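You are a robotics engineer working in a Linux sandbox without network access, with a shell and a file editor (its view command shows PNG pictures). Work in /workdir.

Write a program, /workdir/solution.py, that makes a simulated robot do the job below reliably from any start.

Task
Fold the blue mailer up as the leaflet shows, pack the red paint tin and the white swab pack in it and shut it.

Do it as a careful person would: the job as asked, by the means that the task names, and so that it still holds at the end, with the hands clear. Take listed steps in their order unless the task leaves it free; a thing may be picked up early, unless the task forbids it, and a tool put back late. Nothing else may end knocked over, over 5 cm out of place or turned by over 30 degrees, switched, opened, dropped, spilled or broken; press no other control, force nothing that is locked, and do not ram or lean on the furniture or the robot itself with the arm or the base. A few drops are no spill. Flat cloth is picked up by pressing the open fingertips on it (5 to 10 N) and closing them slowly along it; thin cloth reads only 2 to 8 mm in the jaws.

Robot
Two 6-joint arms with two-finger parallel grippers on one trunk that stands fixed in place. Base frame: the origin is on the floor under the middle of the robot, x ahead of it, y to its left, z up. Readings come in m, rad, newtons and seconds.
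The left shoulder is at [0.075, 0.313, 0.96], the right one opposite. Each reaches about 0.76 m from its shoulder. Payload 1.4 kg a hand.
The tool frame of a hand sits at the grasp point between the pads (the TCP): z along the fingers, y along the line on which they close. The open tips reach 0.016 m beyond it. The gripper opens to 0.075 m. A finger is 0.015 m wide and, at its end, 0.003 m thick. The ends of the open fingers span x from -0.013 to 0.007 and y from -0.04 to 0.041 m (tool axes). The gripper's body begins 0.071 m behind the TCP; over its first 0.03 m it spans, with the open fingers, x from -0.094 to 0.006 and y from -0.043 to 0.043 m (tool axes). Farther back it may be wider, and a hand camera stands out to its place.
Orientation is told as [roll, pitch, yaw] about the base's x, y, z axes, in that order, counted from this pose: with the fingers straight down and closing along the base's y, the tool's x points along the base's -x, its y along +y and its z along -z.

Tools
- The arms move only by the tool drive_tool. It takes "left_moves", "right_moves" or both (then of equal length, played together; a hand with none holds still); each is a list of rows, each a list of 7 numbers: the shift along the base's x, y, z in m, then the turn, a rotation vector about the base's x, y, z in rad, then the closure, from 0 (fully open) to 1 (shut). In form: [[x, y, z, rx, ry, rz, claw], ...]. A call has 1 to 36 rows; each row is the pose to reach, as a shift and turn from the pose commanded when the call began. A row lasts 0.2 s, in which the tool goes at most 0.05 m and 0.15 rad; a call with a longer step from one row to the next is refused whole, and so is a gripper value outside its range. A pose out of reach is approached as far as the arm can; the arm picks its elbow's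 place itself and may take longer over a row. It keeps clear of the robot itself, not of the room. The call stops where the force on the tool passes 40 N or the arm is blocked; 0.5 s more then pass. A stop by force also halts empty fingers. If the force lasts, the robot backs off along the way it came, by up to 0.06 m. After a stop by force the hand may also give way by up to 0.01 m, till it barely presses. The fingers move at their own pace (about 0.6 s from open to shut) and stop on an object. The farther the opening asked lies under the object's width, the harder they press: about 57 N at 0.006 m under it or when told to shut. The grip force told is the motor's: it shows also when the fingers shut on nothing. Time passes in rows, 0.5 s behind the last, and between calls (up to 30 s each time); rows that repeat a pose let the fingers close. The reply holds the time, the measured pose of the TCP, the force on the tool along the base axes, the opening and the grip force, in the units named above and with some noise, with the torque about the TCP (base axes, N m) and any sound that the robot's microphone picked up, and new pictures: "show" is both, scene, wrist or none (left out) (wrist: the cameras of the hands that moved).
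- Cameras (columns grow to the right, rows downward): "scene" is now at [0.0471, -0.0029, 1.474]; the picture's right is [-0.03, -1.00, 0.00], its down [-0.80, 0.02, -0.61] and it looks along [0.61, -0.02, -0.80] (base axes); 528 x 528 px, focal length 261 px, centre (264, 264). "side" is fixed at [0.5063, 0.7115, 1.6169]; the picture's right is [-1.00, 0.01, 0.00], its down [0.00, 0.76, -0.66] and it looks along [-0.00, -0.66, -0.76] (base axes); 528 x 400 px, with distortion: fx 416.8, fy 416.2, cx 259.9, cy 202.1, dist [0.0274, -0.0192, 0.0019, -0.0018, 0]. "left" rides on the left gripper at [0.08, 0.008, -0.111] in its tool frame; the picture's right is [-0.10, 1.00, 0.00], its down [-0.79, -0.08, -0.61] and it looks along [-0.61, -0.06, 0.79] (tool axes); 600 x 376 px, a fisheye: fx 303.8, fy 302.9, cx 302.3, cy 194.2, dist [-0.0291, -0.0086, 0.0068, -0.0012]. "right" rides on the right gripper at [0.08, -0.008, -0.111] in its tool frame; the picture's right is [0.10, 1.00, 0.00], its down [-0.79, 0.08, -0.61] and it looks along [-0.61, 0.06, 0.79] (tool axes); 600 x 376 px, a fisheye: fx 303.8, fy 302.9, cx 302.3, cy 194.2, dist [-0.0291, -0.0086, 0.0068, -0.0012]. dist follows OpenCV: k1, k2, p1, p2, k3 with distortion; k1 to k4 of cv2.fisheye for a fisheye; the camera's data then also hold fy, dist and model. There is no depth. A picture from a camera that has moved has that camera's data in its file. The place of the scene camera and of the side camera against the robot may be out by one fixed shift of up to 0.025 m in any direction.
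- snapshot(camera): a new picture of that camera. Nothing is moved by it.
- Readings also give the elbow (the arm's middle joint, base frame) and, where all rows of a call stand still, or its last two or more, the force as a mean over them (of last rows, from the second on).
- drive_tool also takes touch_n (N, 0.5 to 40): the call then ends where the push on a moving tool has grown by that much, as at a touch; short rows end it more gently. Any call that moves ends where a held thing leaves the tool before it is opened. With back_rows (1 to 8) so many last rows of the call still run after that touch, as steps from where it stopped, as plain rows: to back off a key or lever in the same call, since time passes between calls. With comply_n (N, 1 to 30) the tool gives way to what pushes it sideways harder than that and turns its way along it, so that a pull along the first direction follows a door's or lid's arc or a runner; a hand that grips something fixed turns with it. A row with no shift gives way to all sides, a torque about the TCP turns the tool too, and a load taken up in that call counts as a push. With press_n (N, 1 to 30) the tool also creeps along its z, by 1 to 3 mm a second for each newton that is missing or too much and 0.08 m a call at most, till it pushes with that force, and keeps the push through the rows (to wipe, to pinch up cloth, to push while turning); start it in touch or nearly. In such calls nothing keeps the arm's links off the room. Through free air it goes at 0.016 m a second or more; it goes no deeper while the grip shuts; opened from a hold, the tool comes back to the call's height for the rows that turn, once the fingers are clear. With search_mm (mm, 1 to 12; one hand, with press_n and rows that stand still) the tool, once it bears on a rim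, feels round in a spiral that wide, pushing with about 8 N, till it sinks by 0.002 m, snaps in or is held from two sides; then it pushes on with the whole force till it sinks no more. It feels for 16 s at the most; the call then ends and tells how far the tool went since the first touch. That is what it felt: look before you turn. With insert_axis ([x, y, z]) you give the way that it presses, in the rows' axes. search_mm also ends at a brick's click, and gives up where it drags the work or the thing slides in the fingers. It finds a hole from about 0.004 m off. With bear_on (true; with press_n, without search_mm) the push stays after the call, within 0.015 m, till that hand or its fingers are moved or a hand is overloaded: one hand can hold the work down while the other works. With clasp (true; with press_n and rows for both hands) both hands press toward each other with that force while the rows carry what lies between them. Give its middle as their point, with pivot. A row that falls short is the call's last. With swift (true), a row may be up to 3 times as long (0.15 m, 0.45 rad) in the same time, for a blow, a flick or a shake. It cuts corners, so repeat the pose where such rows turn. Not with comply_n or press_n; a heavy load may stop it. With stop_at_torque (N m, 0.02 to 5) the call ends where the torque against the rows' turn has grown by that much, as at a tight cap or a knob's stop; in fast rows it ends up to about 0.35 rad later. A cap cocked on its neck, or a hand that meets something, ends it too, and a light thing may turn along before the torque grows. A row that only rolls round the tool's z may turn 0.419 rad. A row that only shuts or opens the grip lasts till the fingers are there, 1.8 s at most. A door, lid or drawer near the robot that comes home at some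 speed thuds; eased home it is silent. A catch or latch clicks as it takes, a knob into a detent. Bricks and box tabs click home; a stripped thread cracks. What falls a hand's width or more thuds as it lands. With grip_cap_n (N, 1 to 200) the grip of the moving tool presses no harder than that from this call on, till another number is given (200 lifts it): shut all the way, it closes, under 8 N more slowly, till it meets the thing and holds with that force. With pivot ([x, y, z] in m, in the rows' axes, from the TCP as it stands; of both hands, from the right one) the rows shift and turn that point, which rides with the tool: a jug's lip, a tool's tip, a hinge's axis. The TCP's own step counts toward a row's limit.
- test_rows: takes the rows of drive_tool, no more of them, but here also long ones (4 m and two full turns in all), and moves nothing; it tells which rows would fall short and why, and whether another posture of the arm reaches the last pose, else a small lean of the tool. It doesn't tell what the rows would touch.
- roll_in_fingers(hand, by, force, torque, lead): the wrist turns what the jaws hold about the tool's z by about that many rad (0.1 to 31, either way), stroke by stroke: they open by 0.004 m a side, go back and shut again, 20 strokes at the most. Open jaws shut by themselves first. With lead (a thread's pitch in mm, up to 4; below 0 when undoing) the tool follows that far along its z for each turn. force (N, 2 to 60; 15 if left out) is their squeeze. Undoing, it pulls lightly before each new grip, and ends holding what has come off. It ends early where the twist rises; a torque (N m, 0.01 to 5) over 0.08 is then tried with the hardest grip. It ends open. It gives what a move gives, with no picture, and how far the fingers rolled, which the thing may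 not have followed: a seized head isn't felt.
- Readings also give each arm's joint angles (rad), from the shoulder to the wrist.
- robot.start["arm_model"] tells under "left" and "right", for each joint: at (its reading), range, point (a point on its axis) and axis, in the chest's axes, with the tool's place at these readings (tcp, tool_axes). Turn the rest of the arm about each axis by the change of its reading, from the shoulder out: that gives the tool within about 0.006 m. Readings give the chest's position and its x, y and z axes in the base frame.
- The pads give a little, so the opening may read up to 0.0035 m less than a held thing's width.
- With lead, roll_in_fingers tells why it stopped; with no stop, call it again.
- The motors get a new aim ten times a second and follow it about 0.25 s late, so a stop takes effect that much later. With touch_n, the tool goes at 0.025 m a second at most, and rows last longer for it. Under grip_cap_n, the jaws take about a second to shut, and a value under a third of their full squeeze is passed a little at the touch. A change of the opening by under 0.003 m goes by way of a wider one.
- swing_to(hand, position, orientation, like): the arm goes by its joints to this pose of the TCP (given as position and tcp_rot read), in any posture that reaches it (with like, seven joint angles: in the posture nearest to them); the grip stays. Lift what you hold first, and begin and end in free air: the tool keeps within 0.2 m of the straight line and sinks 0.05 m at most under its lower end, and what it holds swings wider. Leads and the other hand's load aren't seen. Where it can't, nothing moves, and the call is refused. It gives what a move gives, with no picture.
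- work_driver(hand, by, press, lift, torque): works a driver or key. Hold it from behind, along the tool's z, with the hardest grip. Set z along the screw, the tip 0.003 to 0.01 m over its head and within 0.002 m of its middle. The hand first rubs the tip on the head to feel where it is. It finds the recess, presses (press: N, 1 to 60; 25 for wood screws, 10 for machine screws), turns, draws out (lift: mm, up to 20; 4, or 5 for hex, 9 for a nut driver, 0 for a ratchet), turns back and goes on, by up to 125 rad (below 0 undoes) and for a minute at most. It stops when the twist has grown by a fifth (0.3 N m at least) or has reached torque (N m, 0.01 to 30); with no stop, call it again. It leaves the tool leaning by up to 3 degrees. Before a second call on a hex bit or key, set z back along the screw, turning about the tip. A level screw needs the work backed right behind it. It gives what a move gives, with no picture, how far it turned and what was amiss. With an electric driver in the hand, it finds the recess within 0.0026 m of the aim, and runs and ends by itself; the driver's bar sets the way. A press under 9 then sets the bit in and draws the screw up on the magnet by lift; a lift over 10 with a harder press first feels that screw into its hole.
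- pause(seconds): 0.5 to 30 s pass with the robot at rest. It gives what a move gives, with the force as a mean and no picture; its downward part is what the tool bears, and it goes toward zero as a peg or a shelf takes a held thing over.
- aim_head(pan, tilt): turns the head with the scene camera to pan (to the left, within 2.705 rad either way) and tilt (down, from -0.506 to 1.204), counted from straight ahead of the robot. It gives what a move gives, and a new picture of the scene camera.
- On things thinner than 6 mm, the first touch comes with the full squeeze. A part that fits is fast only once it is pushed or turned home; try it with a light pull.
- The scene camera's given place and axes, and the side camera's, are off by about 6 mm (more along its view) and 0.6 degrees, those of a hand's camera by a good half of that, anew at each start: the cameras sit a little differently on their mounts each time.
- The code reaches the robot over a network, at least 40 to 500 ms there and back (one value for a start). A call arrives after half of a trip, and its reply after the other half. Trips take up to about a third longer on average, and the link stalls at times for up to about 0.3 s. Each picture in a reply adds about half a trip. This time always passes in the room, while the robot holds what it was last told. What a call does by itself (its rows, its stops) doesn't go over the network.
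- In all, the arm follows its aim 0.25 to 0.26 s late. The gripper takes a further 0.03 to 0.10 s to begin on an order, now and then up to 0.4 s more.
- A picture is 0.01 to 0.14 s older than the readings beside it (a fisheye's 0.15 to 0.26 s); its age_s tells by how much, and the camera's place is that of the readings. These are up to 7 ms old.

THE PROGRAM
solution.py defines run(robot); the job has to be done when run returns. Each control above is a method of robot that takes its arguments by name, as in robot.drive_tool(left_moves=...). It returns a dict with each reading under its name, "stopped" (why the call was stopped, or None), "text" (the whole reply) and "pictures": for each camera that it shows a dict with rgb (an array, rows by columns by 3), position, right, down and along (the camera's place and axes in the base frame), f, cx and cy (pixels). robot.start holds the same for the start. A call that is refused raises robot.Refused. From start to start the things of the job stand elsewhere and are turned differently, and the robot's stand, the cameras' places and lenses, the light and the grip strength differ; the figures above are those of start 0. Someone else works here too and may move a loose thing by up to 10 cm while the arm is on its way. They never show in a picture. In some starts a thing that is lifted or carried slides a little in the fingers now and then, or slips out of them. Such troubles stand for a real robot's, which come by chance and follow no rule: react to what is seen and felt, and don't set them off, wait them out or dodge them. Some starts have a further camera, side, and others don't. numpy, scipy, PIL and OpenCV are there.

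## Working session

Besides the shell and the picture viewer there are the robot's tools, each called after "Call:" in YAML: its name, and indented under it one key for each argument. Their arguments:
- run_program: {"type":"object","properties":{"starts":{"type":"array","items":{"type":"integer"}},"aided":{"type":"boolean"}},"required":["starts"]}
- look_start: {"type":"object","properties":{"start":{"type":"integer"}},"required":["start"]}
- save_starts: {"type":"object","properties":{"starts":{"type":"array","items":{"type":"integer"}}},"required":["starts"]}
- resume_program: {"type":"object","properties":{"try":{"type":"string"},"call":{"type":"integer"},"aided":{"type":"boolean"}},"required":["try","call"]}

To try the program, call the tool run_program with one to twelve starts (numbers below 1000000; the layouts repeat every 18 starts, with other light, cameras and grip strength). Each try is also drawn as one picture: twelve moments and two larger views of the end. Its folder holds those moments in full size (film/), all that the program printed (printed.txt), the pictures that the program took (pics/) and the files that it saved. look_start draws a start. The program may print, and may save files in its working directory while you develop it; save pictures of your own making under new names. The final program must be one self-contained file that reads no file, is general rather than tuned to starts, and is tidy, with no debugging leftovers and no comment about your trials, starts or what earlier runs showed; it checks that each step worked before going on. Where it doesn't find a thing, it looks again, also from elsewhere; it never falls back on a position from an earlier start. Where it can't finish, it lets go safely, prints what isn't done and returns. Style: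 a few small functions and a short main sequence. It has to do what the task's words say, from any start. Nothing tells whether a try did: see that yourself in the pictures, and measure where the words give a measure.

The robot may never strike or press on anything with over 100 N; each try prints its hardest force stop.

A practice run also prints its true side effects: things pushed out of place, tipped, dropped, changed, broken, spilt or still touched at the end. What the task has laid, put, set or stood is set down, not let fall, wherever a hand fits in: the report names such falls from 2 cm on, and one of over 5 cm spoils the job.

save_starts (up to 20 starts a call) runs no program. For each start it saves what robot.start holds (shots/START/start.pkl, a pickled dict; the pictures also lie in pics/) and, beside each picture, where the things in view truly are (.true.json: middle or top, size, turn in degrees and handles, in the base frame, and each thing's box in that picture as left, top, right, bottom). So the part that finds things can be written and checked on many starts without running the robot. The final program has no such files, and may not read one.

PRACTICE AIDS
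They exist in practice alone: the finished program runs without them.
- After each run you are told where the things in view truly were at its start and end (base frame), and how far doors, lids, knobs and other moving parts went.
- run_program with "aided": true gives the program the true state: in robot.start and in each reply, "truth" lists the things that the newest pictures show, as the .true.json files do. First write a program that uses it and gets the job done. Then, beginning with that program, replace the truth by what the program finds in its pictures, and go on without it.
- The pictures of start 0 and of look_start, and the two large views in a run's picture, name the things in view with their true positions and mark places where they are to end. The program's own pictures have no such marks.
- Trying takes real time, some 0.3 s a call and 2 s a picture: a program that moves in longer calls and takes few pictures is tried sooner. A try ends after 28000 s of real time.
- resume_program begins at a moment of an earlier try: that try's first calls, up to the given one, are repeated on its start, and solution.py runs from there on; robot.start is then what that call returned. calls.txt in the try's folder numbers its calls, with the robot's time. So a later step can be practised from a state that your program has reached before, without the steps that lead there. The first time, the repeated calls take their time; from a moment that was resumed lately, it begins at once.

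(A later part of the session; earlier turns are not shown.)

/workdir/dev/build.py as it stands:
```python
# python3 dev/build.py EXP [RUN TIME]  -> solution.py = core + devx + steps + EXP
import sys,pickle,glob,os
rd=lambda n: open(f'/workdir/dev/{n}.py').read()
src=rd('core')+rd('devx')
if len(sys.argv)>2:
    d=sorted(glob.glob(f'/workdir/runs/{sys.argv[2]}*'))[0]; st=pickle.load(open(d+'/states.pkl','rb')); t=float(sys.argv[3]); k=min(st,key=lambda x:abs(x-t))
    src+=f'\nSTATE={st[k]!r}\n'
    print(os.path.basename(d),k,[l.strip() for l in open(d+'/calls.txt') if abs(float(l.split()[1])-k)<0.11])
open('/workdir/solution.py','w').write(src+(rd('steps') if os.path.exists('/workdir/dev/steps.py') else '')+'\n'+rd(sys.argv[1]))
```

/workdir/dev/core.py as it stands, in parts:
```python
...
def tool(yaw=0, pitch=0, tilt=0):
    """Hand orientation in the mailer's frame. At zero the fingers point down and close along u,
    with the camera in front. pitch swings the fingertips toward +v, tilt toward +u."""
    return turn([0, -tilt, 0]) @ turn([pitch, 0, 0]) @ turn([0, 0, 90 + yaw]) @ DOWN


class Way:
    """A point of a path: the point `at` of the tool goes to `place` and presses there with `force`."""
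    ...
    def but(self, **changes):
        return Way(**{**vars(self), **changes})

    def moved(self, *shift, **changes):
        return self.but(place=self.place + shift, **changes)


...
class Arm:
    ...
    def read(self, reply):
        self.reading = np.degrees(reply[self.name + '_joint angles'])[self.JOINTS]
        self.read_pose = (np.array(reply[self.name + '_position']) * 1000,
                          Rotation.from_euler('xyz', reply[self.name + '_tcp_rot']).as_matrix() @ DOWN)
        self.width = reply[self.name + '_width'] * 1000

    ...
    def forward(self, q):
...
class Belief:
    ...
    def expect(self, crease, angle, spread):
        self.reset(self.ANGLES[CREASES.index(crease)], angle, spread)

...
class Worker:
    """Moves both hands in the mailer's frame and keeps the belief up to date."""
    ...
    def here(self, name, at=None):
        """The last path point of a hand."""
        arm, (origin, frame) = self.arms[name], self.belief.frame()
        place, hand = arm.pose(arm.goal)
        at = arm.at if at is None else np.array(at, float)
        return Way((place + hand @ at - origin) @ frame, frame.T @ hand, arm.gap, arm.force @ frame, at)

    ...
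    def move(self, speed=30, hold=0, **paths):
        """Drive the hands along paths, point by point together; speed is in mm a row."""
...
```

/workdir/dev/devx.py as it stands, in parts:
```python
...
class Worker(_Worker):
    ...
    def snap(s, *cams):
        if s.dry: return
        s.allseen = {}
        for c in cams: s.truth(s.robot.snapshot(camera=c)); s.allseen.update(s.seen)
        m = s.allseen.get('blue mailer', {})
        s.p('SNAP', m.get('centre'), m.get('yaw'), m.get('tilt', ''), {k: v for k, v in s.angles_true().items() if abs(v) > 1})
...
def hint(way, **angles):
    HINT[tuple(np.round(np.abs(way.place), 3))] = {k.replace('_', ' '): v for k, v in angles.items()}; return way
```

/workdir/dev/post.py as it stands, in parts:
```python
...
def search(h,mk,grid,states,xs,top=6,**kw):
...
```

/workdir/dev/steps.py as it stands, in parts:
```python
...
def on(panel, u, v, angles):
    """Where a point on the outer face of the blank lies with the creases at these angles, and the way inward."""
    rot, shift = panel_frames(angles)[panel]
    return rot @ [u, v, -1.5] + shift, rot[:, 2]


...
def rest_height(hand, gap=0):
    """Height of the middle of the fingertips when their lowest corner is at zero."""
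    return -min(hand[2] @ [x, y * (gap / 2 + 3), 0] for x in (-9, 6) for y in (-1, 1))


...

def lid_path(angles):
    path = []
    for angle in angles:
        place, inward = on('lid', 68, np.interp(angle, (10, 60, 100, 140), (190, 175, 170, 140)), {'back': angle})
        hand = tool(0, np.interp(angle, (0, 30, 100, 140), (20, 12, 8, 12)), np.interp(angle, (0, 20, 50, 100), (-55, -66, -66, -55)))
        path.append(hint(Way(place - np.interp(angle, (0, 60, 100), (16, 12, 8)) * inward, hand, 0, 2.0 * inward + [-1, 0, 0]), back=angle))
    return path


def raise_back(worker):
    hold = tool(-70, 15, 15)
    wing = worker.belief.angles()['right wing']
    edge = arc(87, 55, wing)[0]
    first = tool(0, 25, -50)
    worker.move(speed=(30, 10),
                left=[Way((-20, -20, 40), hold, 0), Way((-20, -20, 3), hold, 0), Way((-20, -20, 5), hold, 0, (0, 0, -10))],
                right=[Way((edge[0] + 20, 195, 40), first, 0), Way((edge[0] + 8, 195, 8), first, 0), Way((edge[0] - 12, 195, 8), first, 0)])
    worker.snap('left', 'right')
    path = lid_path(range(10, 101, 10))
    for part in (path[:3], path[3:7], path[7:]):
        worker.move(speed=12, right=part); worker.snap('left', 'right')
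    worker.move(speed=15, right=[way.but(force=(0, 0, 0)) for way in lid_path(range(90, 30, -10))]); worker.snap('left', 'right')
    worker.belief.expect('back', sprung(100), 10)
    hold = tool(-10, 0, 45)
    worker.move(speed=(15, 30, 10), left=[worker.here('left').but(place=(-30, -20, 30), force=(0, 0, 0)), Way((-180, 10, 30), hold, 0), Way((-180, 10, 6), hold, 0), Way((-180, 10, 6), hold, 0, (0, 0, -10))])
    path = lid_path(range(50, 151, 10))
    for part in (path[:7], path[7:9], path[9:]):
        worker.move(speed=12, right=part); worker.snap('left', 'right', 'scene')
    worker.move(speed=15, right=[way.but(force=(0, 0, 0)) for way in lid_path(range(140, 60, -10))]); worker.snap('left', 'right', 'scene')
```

```bash
cd /workdir; python3 - <<'E'
s=open('dev/steps.py').read()
a=s.index('def lid_path')
new='''def lid_path(angles):
    """Path on which the shut right hand, behind the lid, carries it and the back wall forward."""
    path = []
    for angle in angles:
        u, along, off, yaw, pitch, tilt = (np.interp(angle, (0, 20, 50, 80, 100, 115, 130, 160), row) for row in (
            (64, 64, 64, 62, 58, 40, 20, 10), (190, 188, 178, 170, 165, 150, 140, 135), (17, 16, 13, 9, 7, 6, 5, 4),
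            (0, 0, 0, 0, 5, 20, 40, 50), (20, 14, 10, 2, -10, -12, -12, -10), (-55, -66, -66, -58, -44, -38, -28, -25)))
        place, inward = on('lid', u, along, {'back': angle})
        path.append(hint(Way(place - off * inward, tool(yaw, pitch, tilt), 0, 2.0 * inward + [-1, 0, 0]), back=angle))
    return path


def press(place, hand, force, gap=0):
    """Path that sets the fingertips on the card at (u, v) and bears down."""
    way = Way((*place, 3 + rest_height(hand, gap)), hand, gap)
    return [way.moved(0, 0, 50), way.moved(0, 0, 5), way.moved(0, 0, -1), way.but(force=(0, 0, -force))]


def unpress(worker, name, up=50):
    way = worker.here(name).but(force=np.zeros(3))
    return [way, way.moved(0, 0, up)]


def unloaded(path):
    return [way.but(force=np.zeros(3)) for way in path]


'''
open('dev/steps.py','w').write(s[:a]+new)
E
cat > dev/e9.py <<'E'
def run(robot):
    w=Worker(robot); B=w.belief
    first = Way((150, 190, 3), tool(0, 20, -55), at=(6,-3,16))
    w.move(speed=(30, 10, 4), left=press((-25,-10), tool(-90,10,5), 20), right=[first.moved(6,0,40), first.moved(2,0,7), first])
    w.move(speed=6, right=[first.moved(-40,0,0), first.moved(-78,0,1,force=(-2,0,1))])
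    w.snap('scene')
    path = lid_path(range(20, 101, 10))
    for part in (path[:1], path[1:3], path[3:5], path[5:7], path[7:]):
        w.move(speed=12, right=part); w.snap('right', 'scene')
    w.move(speed=15, right=unloaded(lid_path(range(90, 30, -10)))); w.snap('scene')
    B.expect('back',52,10)
    w.move(speed=(30,30,30,10,4), left=unpress(w,'left')+press((-152,20), tool(0,0,38), 22))
    path = lid_path(range(50, 161, 10))
    for part in (path[:6], path[6:8], path[8:10], path[10:]):
        w.move(speed=12, right=part); w.snap('right', 'scene')
    w.move(speed=15, right=unloaded(lid_path(range(150, 60, -10)))); w.snap('right','scene')
E
python3 dev/build.py e9 034 47.1; cat runs/034*/calls.txt | sed -n 24,30p;  python3 dev/dry.py 10 c x=285 | sed 's/\[r [a-z]*\/right wing -\?[0-9]*\]//g' | grep '\]$\|MISS'
```

```text
034_start10 47.1 ['26 47.1 s drive_tool']
24 44.4 s drive_tool
25 44.9 s snapshot
26 47.1 s drive_tool
27 47.6 s snapshot
28 48.4 s snapshot
29 55.5 s drive_tool
30 59.1 s drive_tool
leg 9 {'r': [64, 163, 68]} {'back': 40} [r finger/lid -7]  [r tip/lid -3]
leg 15 {'r': [58, 49, 107]} {'back': 100} [hands 19]
leg 28 {'r': [64, 147, 83]} {'back': 50} [r finger/lid -7]   [r tip/lid -3]
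```

Call:
resume_program:
  try: "034_start10"
  call: 28
  aided: true

```text
start 10: the program ran to its end; ended at 110 s after 37 calls; force stops 0; side effects: kit box left side is still touched; picture: runs/035_start10/film.png
truly, at the start (base frame, m): blue mailer middle [0.344, -0.004, 0.741], turned -76.0 degrees; red paint tin middle [0.382, 0.308, 0.749], turned 156.0 degrees; blue mailer inside top [0.348, -0.003, 0.743], turned -76.0 degrees; white swab pack middle [0.27, -0.332, 0.75], turned -10.0 degrees; blue mailer right wall top middle [0.385, -0.166, 0.741], turned to 0.0 degrees (shut 90.0, open 0.0); blue mailer right inner wall middle [0.394, -0.2, 0.741], turned to 0.0 degrees (shut 90.0, open 0.0); blue mailer right outer wall middle [0.376, -0.131, 0.741], turned to -0.0 degrees (shut 90.0, open 0.0); blue mailer right front ear middle [0.287, -0.144, 0.741], turned to -0.0 degrees (shut 90.0, open 0.0); blue mailer right back ear middle [0.461, -0.1, 0.741], turned to 0.0 degrees (shut 90.0, open 0.0); blue mailer left front ear middle [0.227, 0.091, 0.741], turned to -0.0 degrees (shut 90.0, open 0.0); blue mailer left outer wall middle [0.312, 0.123, 0.741], turned to -0.0 degrees (shut 90.0, open 0.0); blue mailer left wall top middle [0.303, 0.157, 0.741], turned to 0.0 degrees (shut 90.0, open 0.0); blue mailer front wall middle [0.256, -0.027, 0.741], turned to 0.0 degrees (shut 90.0, open 0.0); blue mailer left inner wall middle [0.294, 0.192, 0.741], turned to 0.0 degrees (shut 90.0, open 0.0); blue mailer left back ear middle [0.402, 0.135, 0.741], turned to 0.0 degrees (shut 90.0, open 0.0); blue mailer back wall middle [0.433, 0.018, 0.741], turned to -0.0 degrees (shut 90.0, open 0.0)
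truly, at the end (base frame, m): blue mailer middle [0.288, 0.004, 0.742], turned -85.0 degrees; red paint tin middle [0.382, 0.308, 0.749], turned 156.0 degrees; blue mailer inside top [0.292, 0.004, 0.743], turned -85.0 degrees; white swab pack middle [0.27, -0.332, 0.75], turned -10.0 degrees; blue mailer left wall top middle [0.275, 0.17, 0.741], turned to 1.2 degrees (shut 90.0, open 0.0); blue mailer left outer wall middle [0.277, 0.134, 0.741], turned to -0.1 degrees (shut 90.0, open 0.0); blue mailer right lid wing middle [0.36, -0.099, 0.865], turned to 26.8 degrees (shut 90.0, open 0.0); blue mailer left inner wall middle [0.272, 0.205, 0.742], turned to -0.0 degrees (shut 90.0, open 0.0); blue mailer left back ear middle [0.345, 0.13, 0.772], turned to -7.4 degrees (shut 90.0, open 0.0); blue mailer right back ear middle [0.364, -0.112, 0.772], turned to -7.4 degrees (shut 90.0, open 0.0); blue mailer lid middle [0.362, 0.01, 0.863], turned to 1.4 degrees (shut 90.0, open 0.0); blue mailer left front ear middle [0.188, 0.118, 0.742], turned to 1.3 degrees (shut 90.0, open 0.0); blue mailer back wall middle [0.351, 0.009, 0.774], turned to 82.1 degrees (shut 90.0, open 0.0); blue mailer left lid wing middle [0.353, 0.12, 0.864], turned to 0.1 degrees (shut 90.0, open 0.0); blue mailer tuck flap middle [0.372, 0.01, 0.949], turned to -1.2 degrees (shut 90.0, open 0.0); blue mailer right outer wall middle [0.298, -0.127, 0.742], turned to 0.0 degrees (shut 90.0, open 0.0)
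truly, parts that move: blue mailer right wall top turns from 90 (shut) to 0 (open) degrees: 0 at the start, 0 to 0 on the way, -0 at the end; blue mailer right inner wall turns from 90 (shut) to 0 (open) degrees: 0 at the start, 0 to 0 on the way, -0 at the end; blue mailer right outer wall turns from 90 (shut) to 0 (open) degrees: -0 at the start, -0 to 0.1 on the way, 0 at the end; blue mailer right front ear turns from 90 (shut) to 0 (open) degrees: -0 at the start, -0 to -0 on the way, 0 at the end; blue mailer right back ear turns from 90 (shut) to 0 (open) degrees: 0 at the start, -19.9 to 0.3 on the way, -7.4 at the end; blue mailer left front ear turns from 90 (shut) to 0 (open) degrees: -0 at the start, -0 to 1.3 on the way, 1.3 at the end; blue mailer left outer wall turns from 90 (shut) to 0 (open) degrees: -0 at the start, -0.1 to 0.1 on the way, -0.1 at the end; blue mailer left wall top turns from 90 (shut) to 0 (open) degrees: 0 at the start, 0 to 1.2 on the way, 1.2 at the end
```

```bash
cd /workdir; cat $(ls -d runs/* | tail -1)/out.txt | cut -c1-260; python3 dev/mon.py last 4 0.7 scene@-11:
```

```text
t=54.9 l at [-24.1 -13.6   3. ] err [ 0.7 -3.7 -1.1] F [  0.3   0.9 -26. ] w0.0 
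t=54.9 r at [151.  190.9   2.6] err [ 1.   0.7 -0.5] F [-0.2  2.3 -1.1] w0.0 
t=58.7 r at [ 77.7 192.3   3. ] err [ 5.7  2.1 -1.2] F [-5.1  3.9 -1.3] w0.0 
SNAP [0.287, 0.002, 0.741] -87.0 0 {'right wing': 54.8, 'back': 3.3}
t=61.1 r at [ 72.4 196.3  29.3] err [ 8.5  9.9 -0. ] F [-2.9  0.8  1.6] w0.0 
SNAP [0.288, 0.003, 0.741] -86.0 0 {'right wing': 46.3, 'lid': 4.6, 'back': 12.0}
t=64.3 r at [ 73.1 174.2  65.6] err [ 9.2 11.4 -2.8] F [-5.  -5.2  2.9] w0.0 
SNAP [0.288, 0.003, 0.741] -86.0 0 {'right wing': 45.0, 'lid': 7.0, 'back': 30.3}
t=67.5 r at [ 69.3 136.6  93.1] err [ 6.   7.9 -2.7] F [-5.  -7.4  1.6] w0.0 
SNAP [0.289, 0.003, 0.741] -85.0 0 {'right wing': 38.0, 'back': 54.9, 'lid': 6.4}
t=70.8 r at [ 62.7  88.2 106.5] err [ 0.8 -0.5 -2.6] F [-1.3 -3.9 -1.2] w0.0 
SNAP [0.289, 0.003, 0.741] -85.0 0 {'right wing': 26.8, 'back': 81.5, 'lid': 6.3}
t=74.1 r at [ 53.   53.4 108.9] err [-4.9  4.2  1.5] F [-1.4 -0.1 -0.6] w0.0 
SNAP [0.289, 0.003, 0.741] -85.0 0 {'right wing': 26.8, 'lid': 3.5, 'back': 98.7}
t=78.9 r at [ 64.1 163.6  68.5] err [0.1 0.8 0.2] F [ 0.3  2.8 -1.8] w0.0 
SNAP [0.289, 0.003, 0.741] -85.0 0 {'right wing': 27.9, 'back': 52.2, 'lid': 1.4}
t=87.9 l at [-153.5   19.4    3.4] err [-1.5 -0.8 -1.5] F [  0.4   0.8 -23.2] w0.0 
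t=89.0 l at [-154.3   19.3    2.7] err [-2.4 -0.9 -2.3] F [ -0.4  -0.1 -27. ] w0.0 
t=92.4 r at [ 53.4  47.2 108.5] err [-4.5 -1.9  1. ] F [-0.6  2.2 -1. ] w0.0 
SNAP [0.288, 0.004, 0.742] -85.0 0 {'left top': 1.2, 'right wing': 26.9, 'left back ear': -1.5, 'lid': 3.1, 'back': 102.5, 'left front ear': 1.3}
t=95.6 r at [29.8 16.9 80.5] err [-3.4 -4.6 -0.5] F [-0.1  0.6  0. ] w0.0 
SNAP [0.288, 0.004, 0.742] -85.0 0 {'left top': 1.2, 'left back ear': -1.4, 'lid': 3.2, 'right wing': 26.9, 'back': 124.0, 'left front ear': 1.3}
t=99.0 r at [17.   1.9 61.5] err [ 0.5 -0.5  4.2] F [-1.7 -6.  -3. ] w0.0 
SNAP [0.288, 0.004, 0.741] -85.0 0 {'left top': 1.2, 'left back ear': -5.2, 'lid': 6.7, 'back': 138.2, 'right wing': 26.9, 'right back ear': -5.1, 'left front ear': 1.3}
t=102.3 r at [17.3 -4.2 55.1] err [ 7.5  6.2 22.4] F [ -6.4  -3.2 -16.2] w0.0 
SNAP [0.288, 0.004, 0.741] -85.0 0 {'left top': 1.2, 'left back ear': -19.9, 'lid': 3.2, 'back': 145.8, 'right wing': 26.9, 'right back ear': -19.9, 'left front ear': 1.3}
t=108.2 r at [ 63.2 111.  103.6] err [ 0.6  1.9 -0.7] F [-0.9 -0.2 -1.5] w0.0 
SNAP [0.288, 0.004, 0.742] -85.0 0 {'left top': 1.2, 'right wing': 26.8, 'left back ear': -7.4, 'right back ear': -7.4, 'lid': 1.4, 'left front ear': 1.3, 'back': 82.1, 'tuck': -1.2}
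```

View /workdir/pics/a.png

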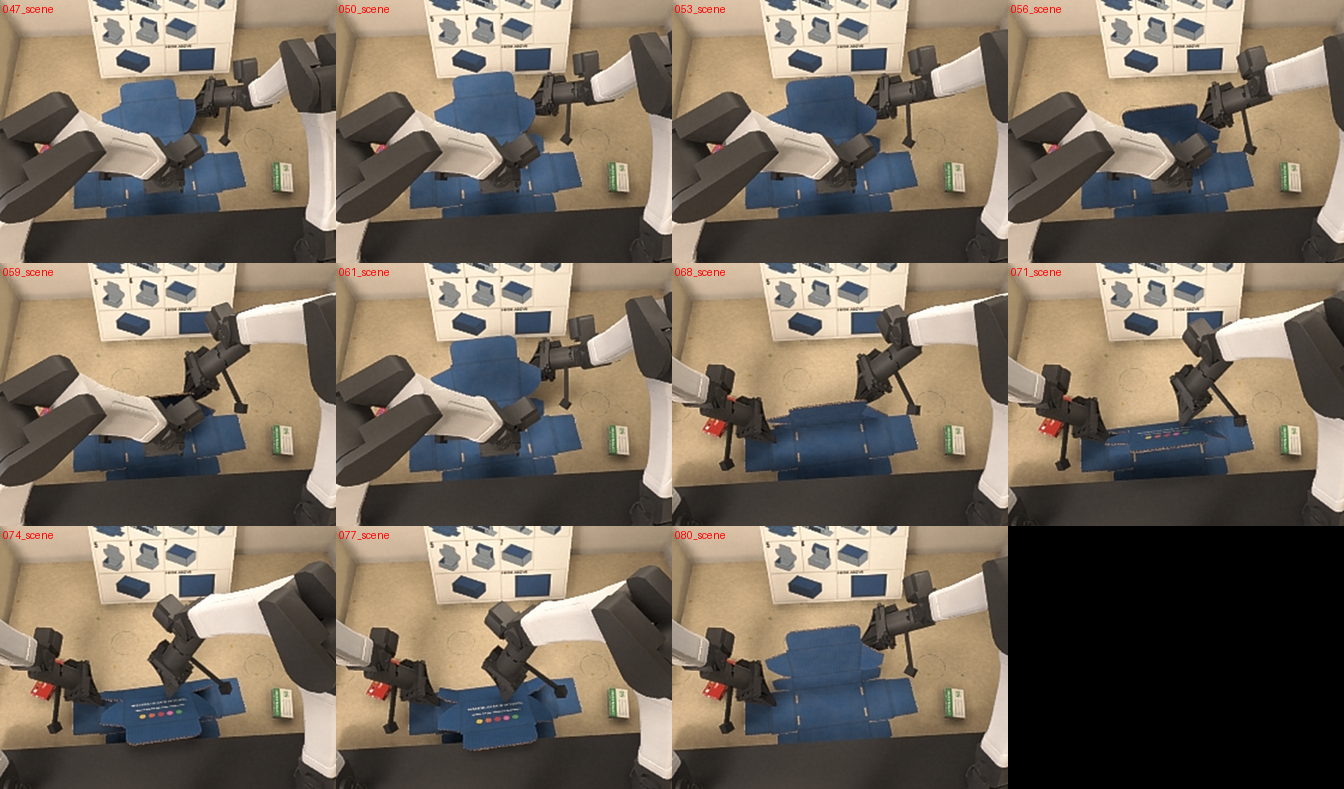

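```bash
cd /workdir
cat > /tmp/q.py <<'E'
import sys; sys.path.insert(0,'/workdir/dev')
from post import *
S={'back':80,'right wing':27}
print('shove'); search('right',lambda y,p,t: Way((75,56,12),tool(y,p,t),0),[(30,50,70,90),(10,20,30),(-10,-20,-30)],[S],[285,450],top=3)
print('tip'); pl,inw=on('tuck',-40,255,{'back':80}); search('left',lambda y,p,t: Way(pl+6*inw,tool(y,p,t),0),[(-90,-45,0),(35,50,65),(0,20,40)],[S],[450,500],top=3)
for v,u in ((-5,-25),(22,-50)):
  print('holder',v);search('left',lambda y,p,t: Way((u,v,4),tool(y,p,t),0),[(-90,-70,-50),(0,10,20),(10,20,30)],[{**S,'front':a} for a in ((90,) if v<0 else (90,140))],[450],top=3)
for a,u in ((0,35),(40,40),(70,55),(90,65),(115,65),(140,65)):
  print(a); pl,inw=on('front',u,-105 if a<50 else -112,{'front':a})
  search('right',lambda y,p,t: Way(pl-(9 if a>0 else -5)*inw,tool(y,p,t)),[(45,70,90),(0,10,20,30,40,45),(0,-15,-30)],[{**S,'front':max(a,38)}],[450],top=3)
E
time python3 /tmp/q.py
```

```text
shove
13 (90, 30, -10) [body/right wing 13] [body/lid 21] [finger/back 26] [finger/right back ear 32]
5 (90, 30, -20) [body/right wing 5] [body/lid 21] [finger/back 25] [finger/right back ear 27]
2 (70, 30, -20) [body/lid 2] [body/right wing 2] [finger/back 15] [finger/lid 18]
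tip
49 (-90, 65, 0) [finger/tuck 49] [finger/lid 63] [sing 78] [body/tuck 79]
48 (-90, 65, 20) [finger/tuck 48] [finger/lid 61] [body/tuck 77] [body/lid 93]
46 (-90, 65, 40) [finger/tuck 46] [finger/lid 59] [body/tuck 74] [body/lid 89]
holder -5
22 (-90, 0, 10) [body/front 22] [body/lid 27] [body/back 33] [body/right wing 45]
17 (-90, 0, 20) [body/front 17] [body/lid 27] [body/back 30] [body/left wing 35]
16 (-70, 10, 10) [body/front 16] [body/lid 19] [finger/front 27] [cam/left front ear 34]
holder 22
16 (-90, 10, 10) [finger/front 16] [body/lid 18] [body/front 20] [body/left wing 23]
13 (-90, 10, 20) [finger/front 13] [body/left wing 17] [body/lid 17] [body/front 17]
7 (-90, 10, 30) [finger/front 7] [body/front 15] [body/left wing 15] [body/left front ear 16]
0
6 (90, 30, 0) [finger/front 6] [plate 38] [finger/table 44] [body/front 52]
3 (90, 30, -15) [finger/front 3] [plate 38] [finger/table 40] [body/front 48]
1 (90, 30, -30) [finger/front 1] [plate 26] [cam/table 32] [finger/table 34]
40
7 (90, 30, 0) [finger/front 7] [plate 53] [body/front 65] [body/table 73]
7 (90, 10, 0) [finger/front 7] [body/front 65] [body/left front ear 78] [body/right front ear 82]
7 (45, 0, 0) [finger/front 7] [body/front 66] [body/lid 75] [body/right front ear 76]
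70
34 (90, 40, 0) [finger/front 34] [plate 42] [finger/right front ear 75] [body/front 79]
32 (70, 40, -15) [finger/front 32] [plate 46] [finger/right front ear 64] [body/front 73]
32 (90, 40, -15) [finger/front 32] [plate 35] [finger/right front ear 65] [body/front 75]
90
44 (70, 45, -15) [plate 44] [finger/front 46] [finger/right front ear 59] [cam/table 73]
44 (90, 40, 0) [finger/front 44] [plate 60] [finger/right front ear 67] [body/front 84]
44 (70, 45, 0) [finger/front 44] [plate 44] [finger/right front ear 66] [body/table 81]
115
59 (90, 45, 0) [finger/front 59] [plate 64] [finger/right front ear 76] [body/table 80]
57 (70, 45, -15) [finger/front 57] [finger/right front ear 67] [plate 68] [cam/table 73]
57 (70, 45, 0) [finger/front 57] [plate 68] [finger/right front ear 75] [body/table 81]
140
66 (70, 40, 0) [finger/front 66] [body/table 79] [finger/right front ear 79] [body/front 96]
66 (90, 40, 0) [finger/front 66] [body/table 78] [finger/right front ear 81] [body/base 96]
66 (45, 40, 0) [finger/front 66] [cam/table 77] [finger/right front ear 78] [body/table 85]
real	0m3.218s
user	0m3.110s
sys	0m0.093s
```

```bash
cd /workdir; ls; ls dev; wc -l dev/*.py
```

```text
dev
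pics
runs
shots
solution.py
start0
build.py
build0.py
cal.pkl
cal.py
cal2.py
cal3.py
cal4.py
cam.py
core.py
devx.py
dry.py
e1.py
e2.py
e3.py
e4.py
e5.py
e6.py
e7.py
e8.py
e9.py
fit0.py
fric.py
kin.py
lib0.py
mon.py
ov.py
post.py
steps.py
stiff.py
t1.py
t2.py
t3.py
    9 dev/build.py
    7 dev/build0.py
   42 dev/cal.py
   41 dev/cal2.py
   22 dev/cal3.py
   22 dev/cal4.py
   24 dev/cam.py
  545 dev/core.py
   65 dev/devx.py
   75 dev/dry.py
   20 dev/e1.py
   12 dev/e2.py
   14 dev/e3.py
   17 dev/e4.py
   10 dev/e5.py
   11 dev/e6.py
    5 dev/e7.py
   18 dev/e8.py
   16 dev/e9.py
   49 dev/fit0.py
   17 dev/fric.py
   33 dev/kin.py
  146 dev/lib0.py
   23 dev/mon.py
   12 dev/ov.py
   51 dev/post.py
  169 dev/steps.py
   16 dev/stiff.py
   18 dev/t1.py
    8 dev/t2.py
    7 dev/t3.py
 1524 total
```

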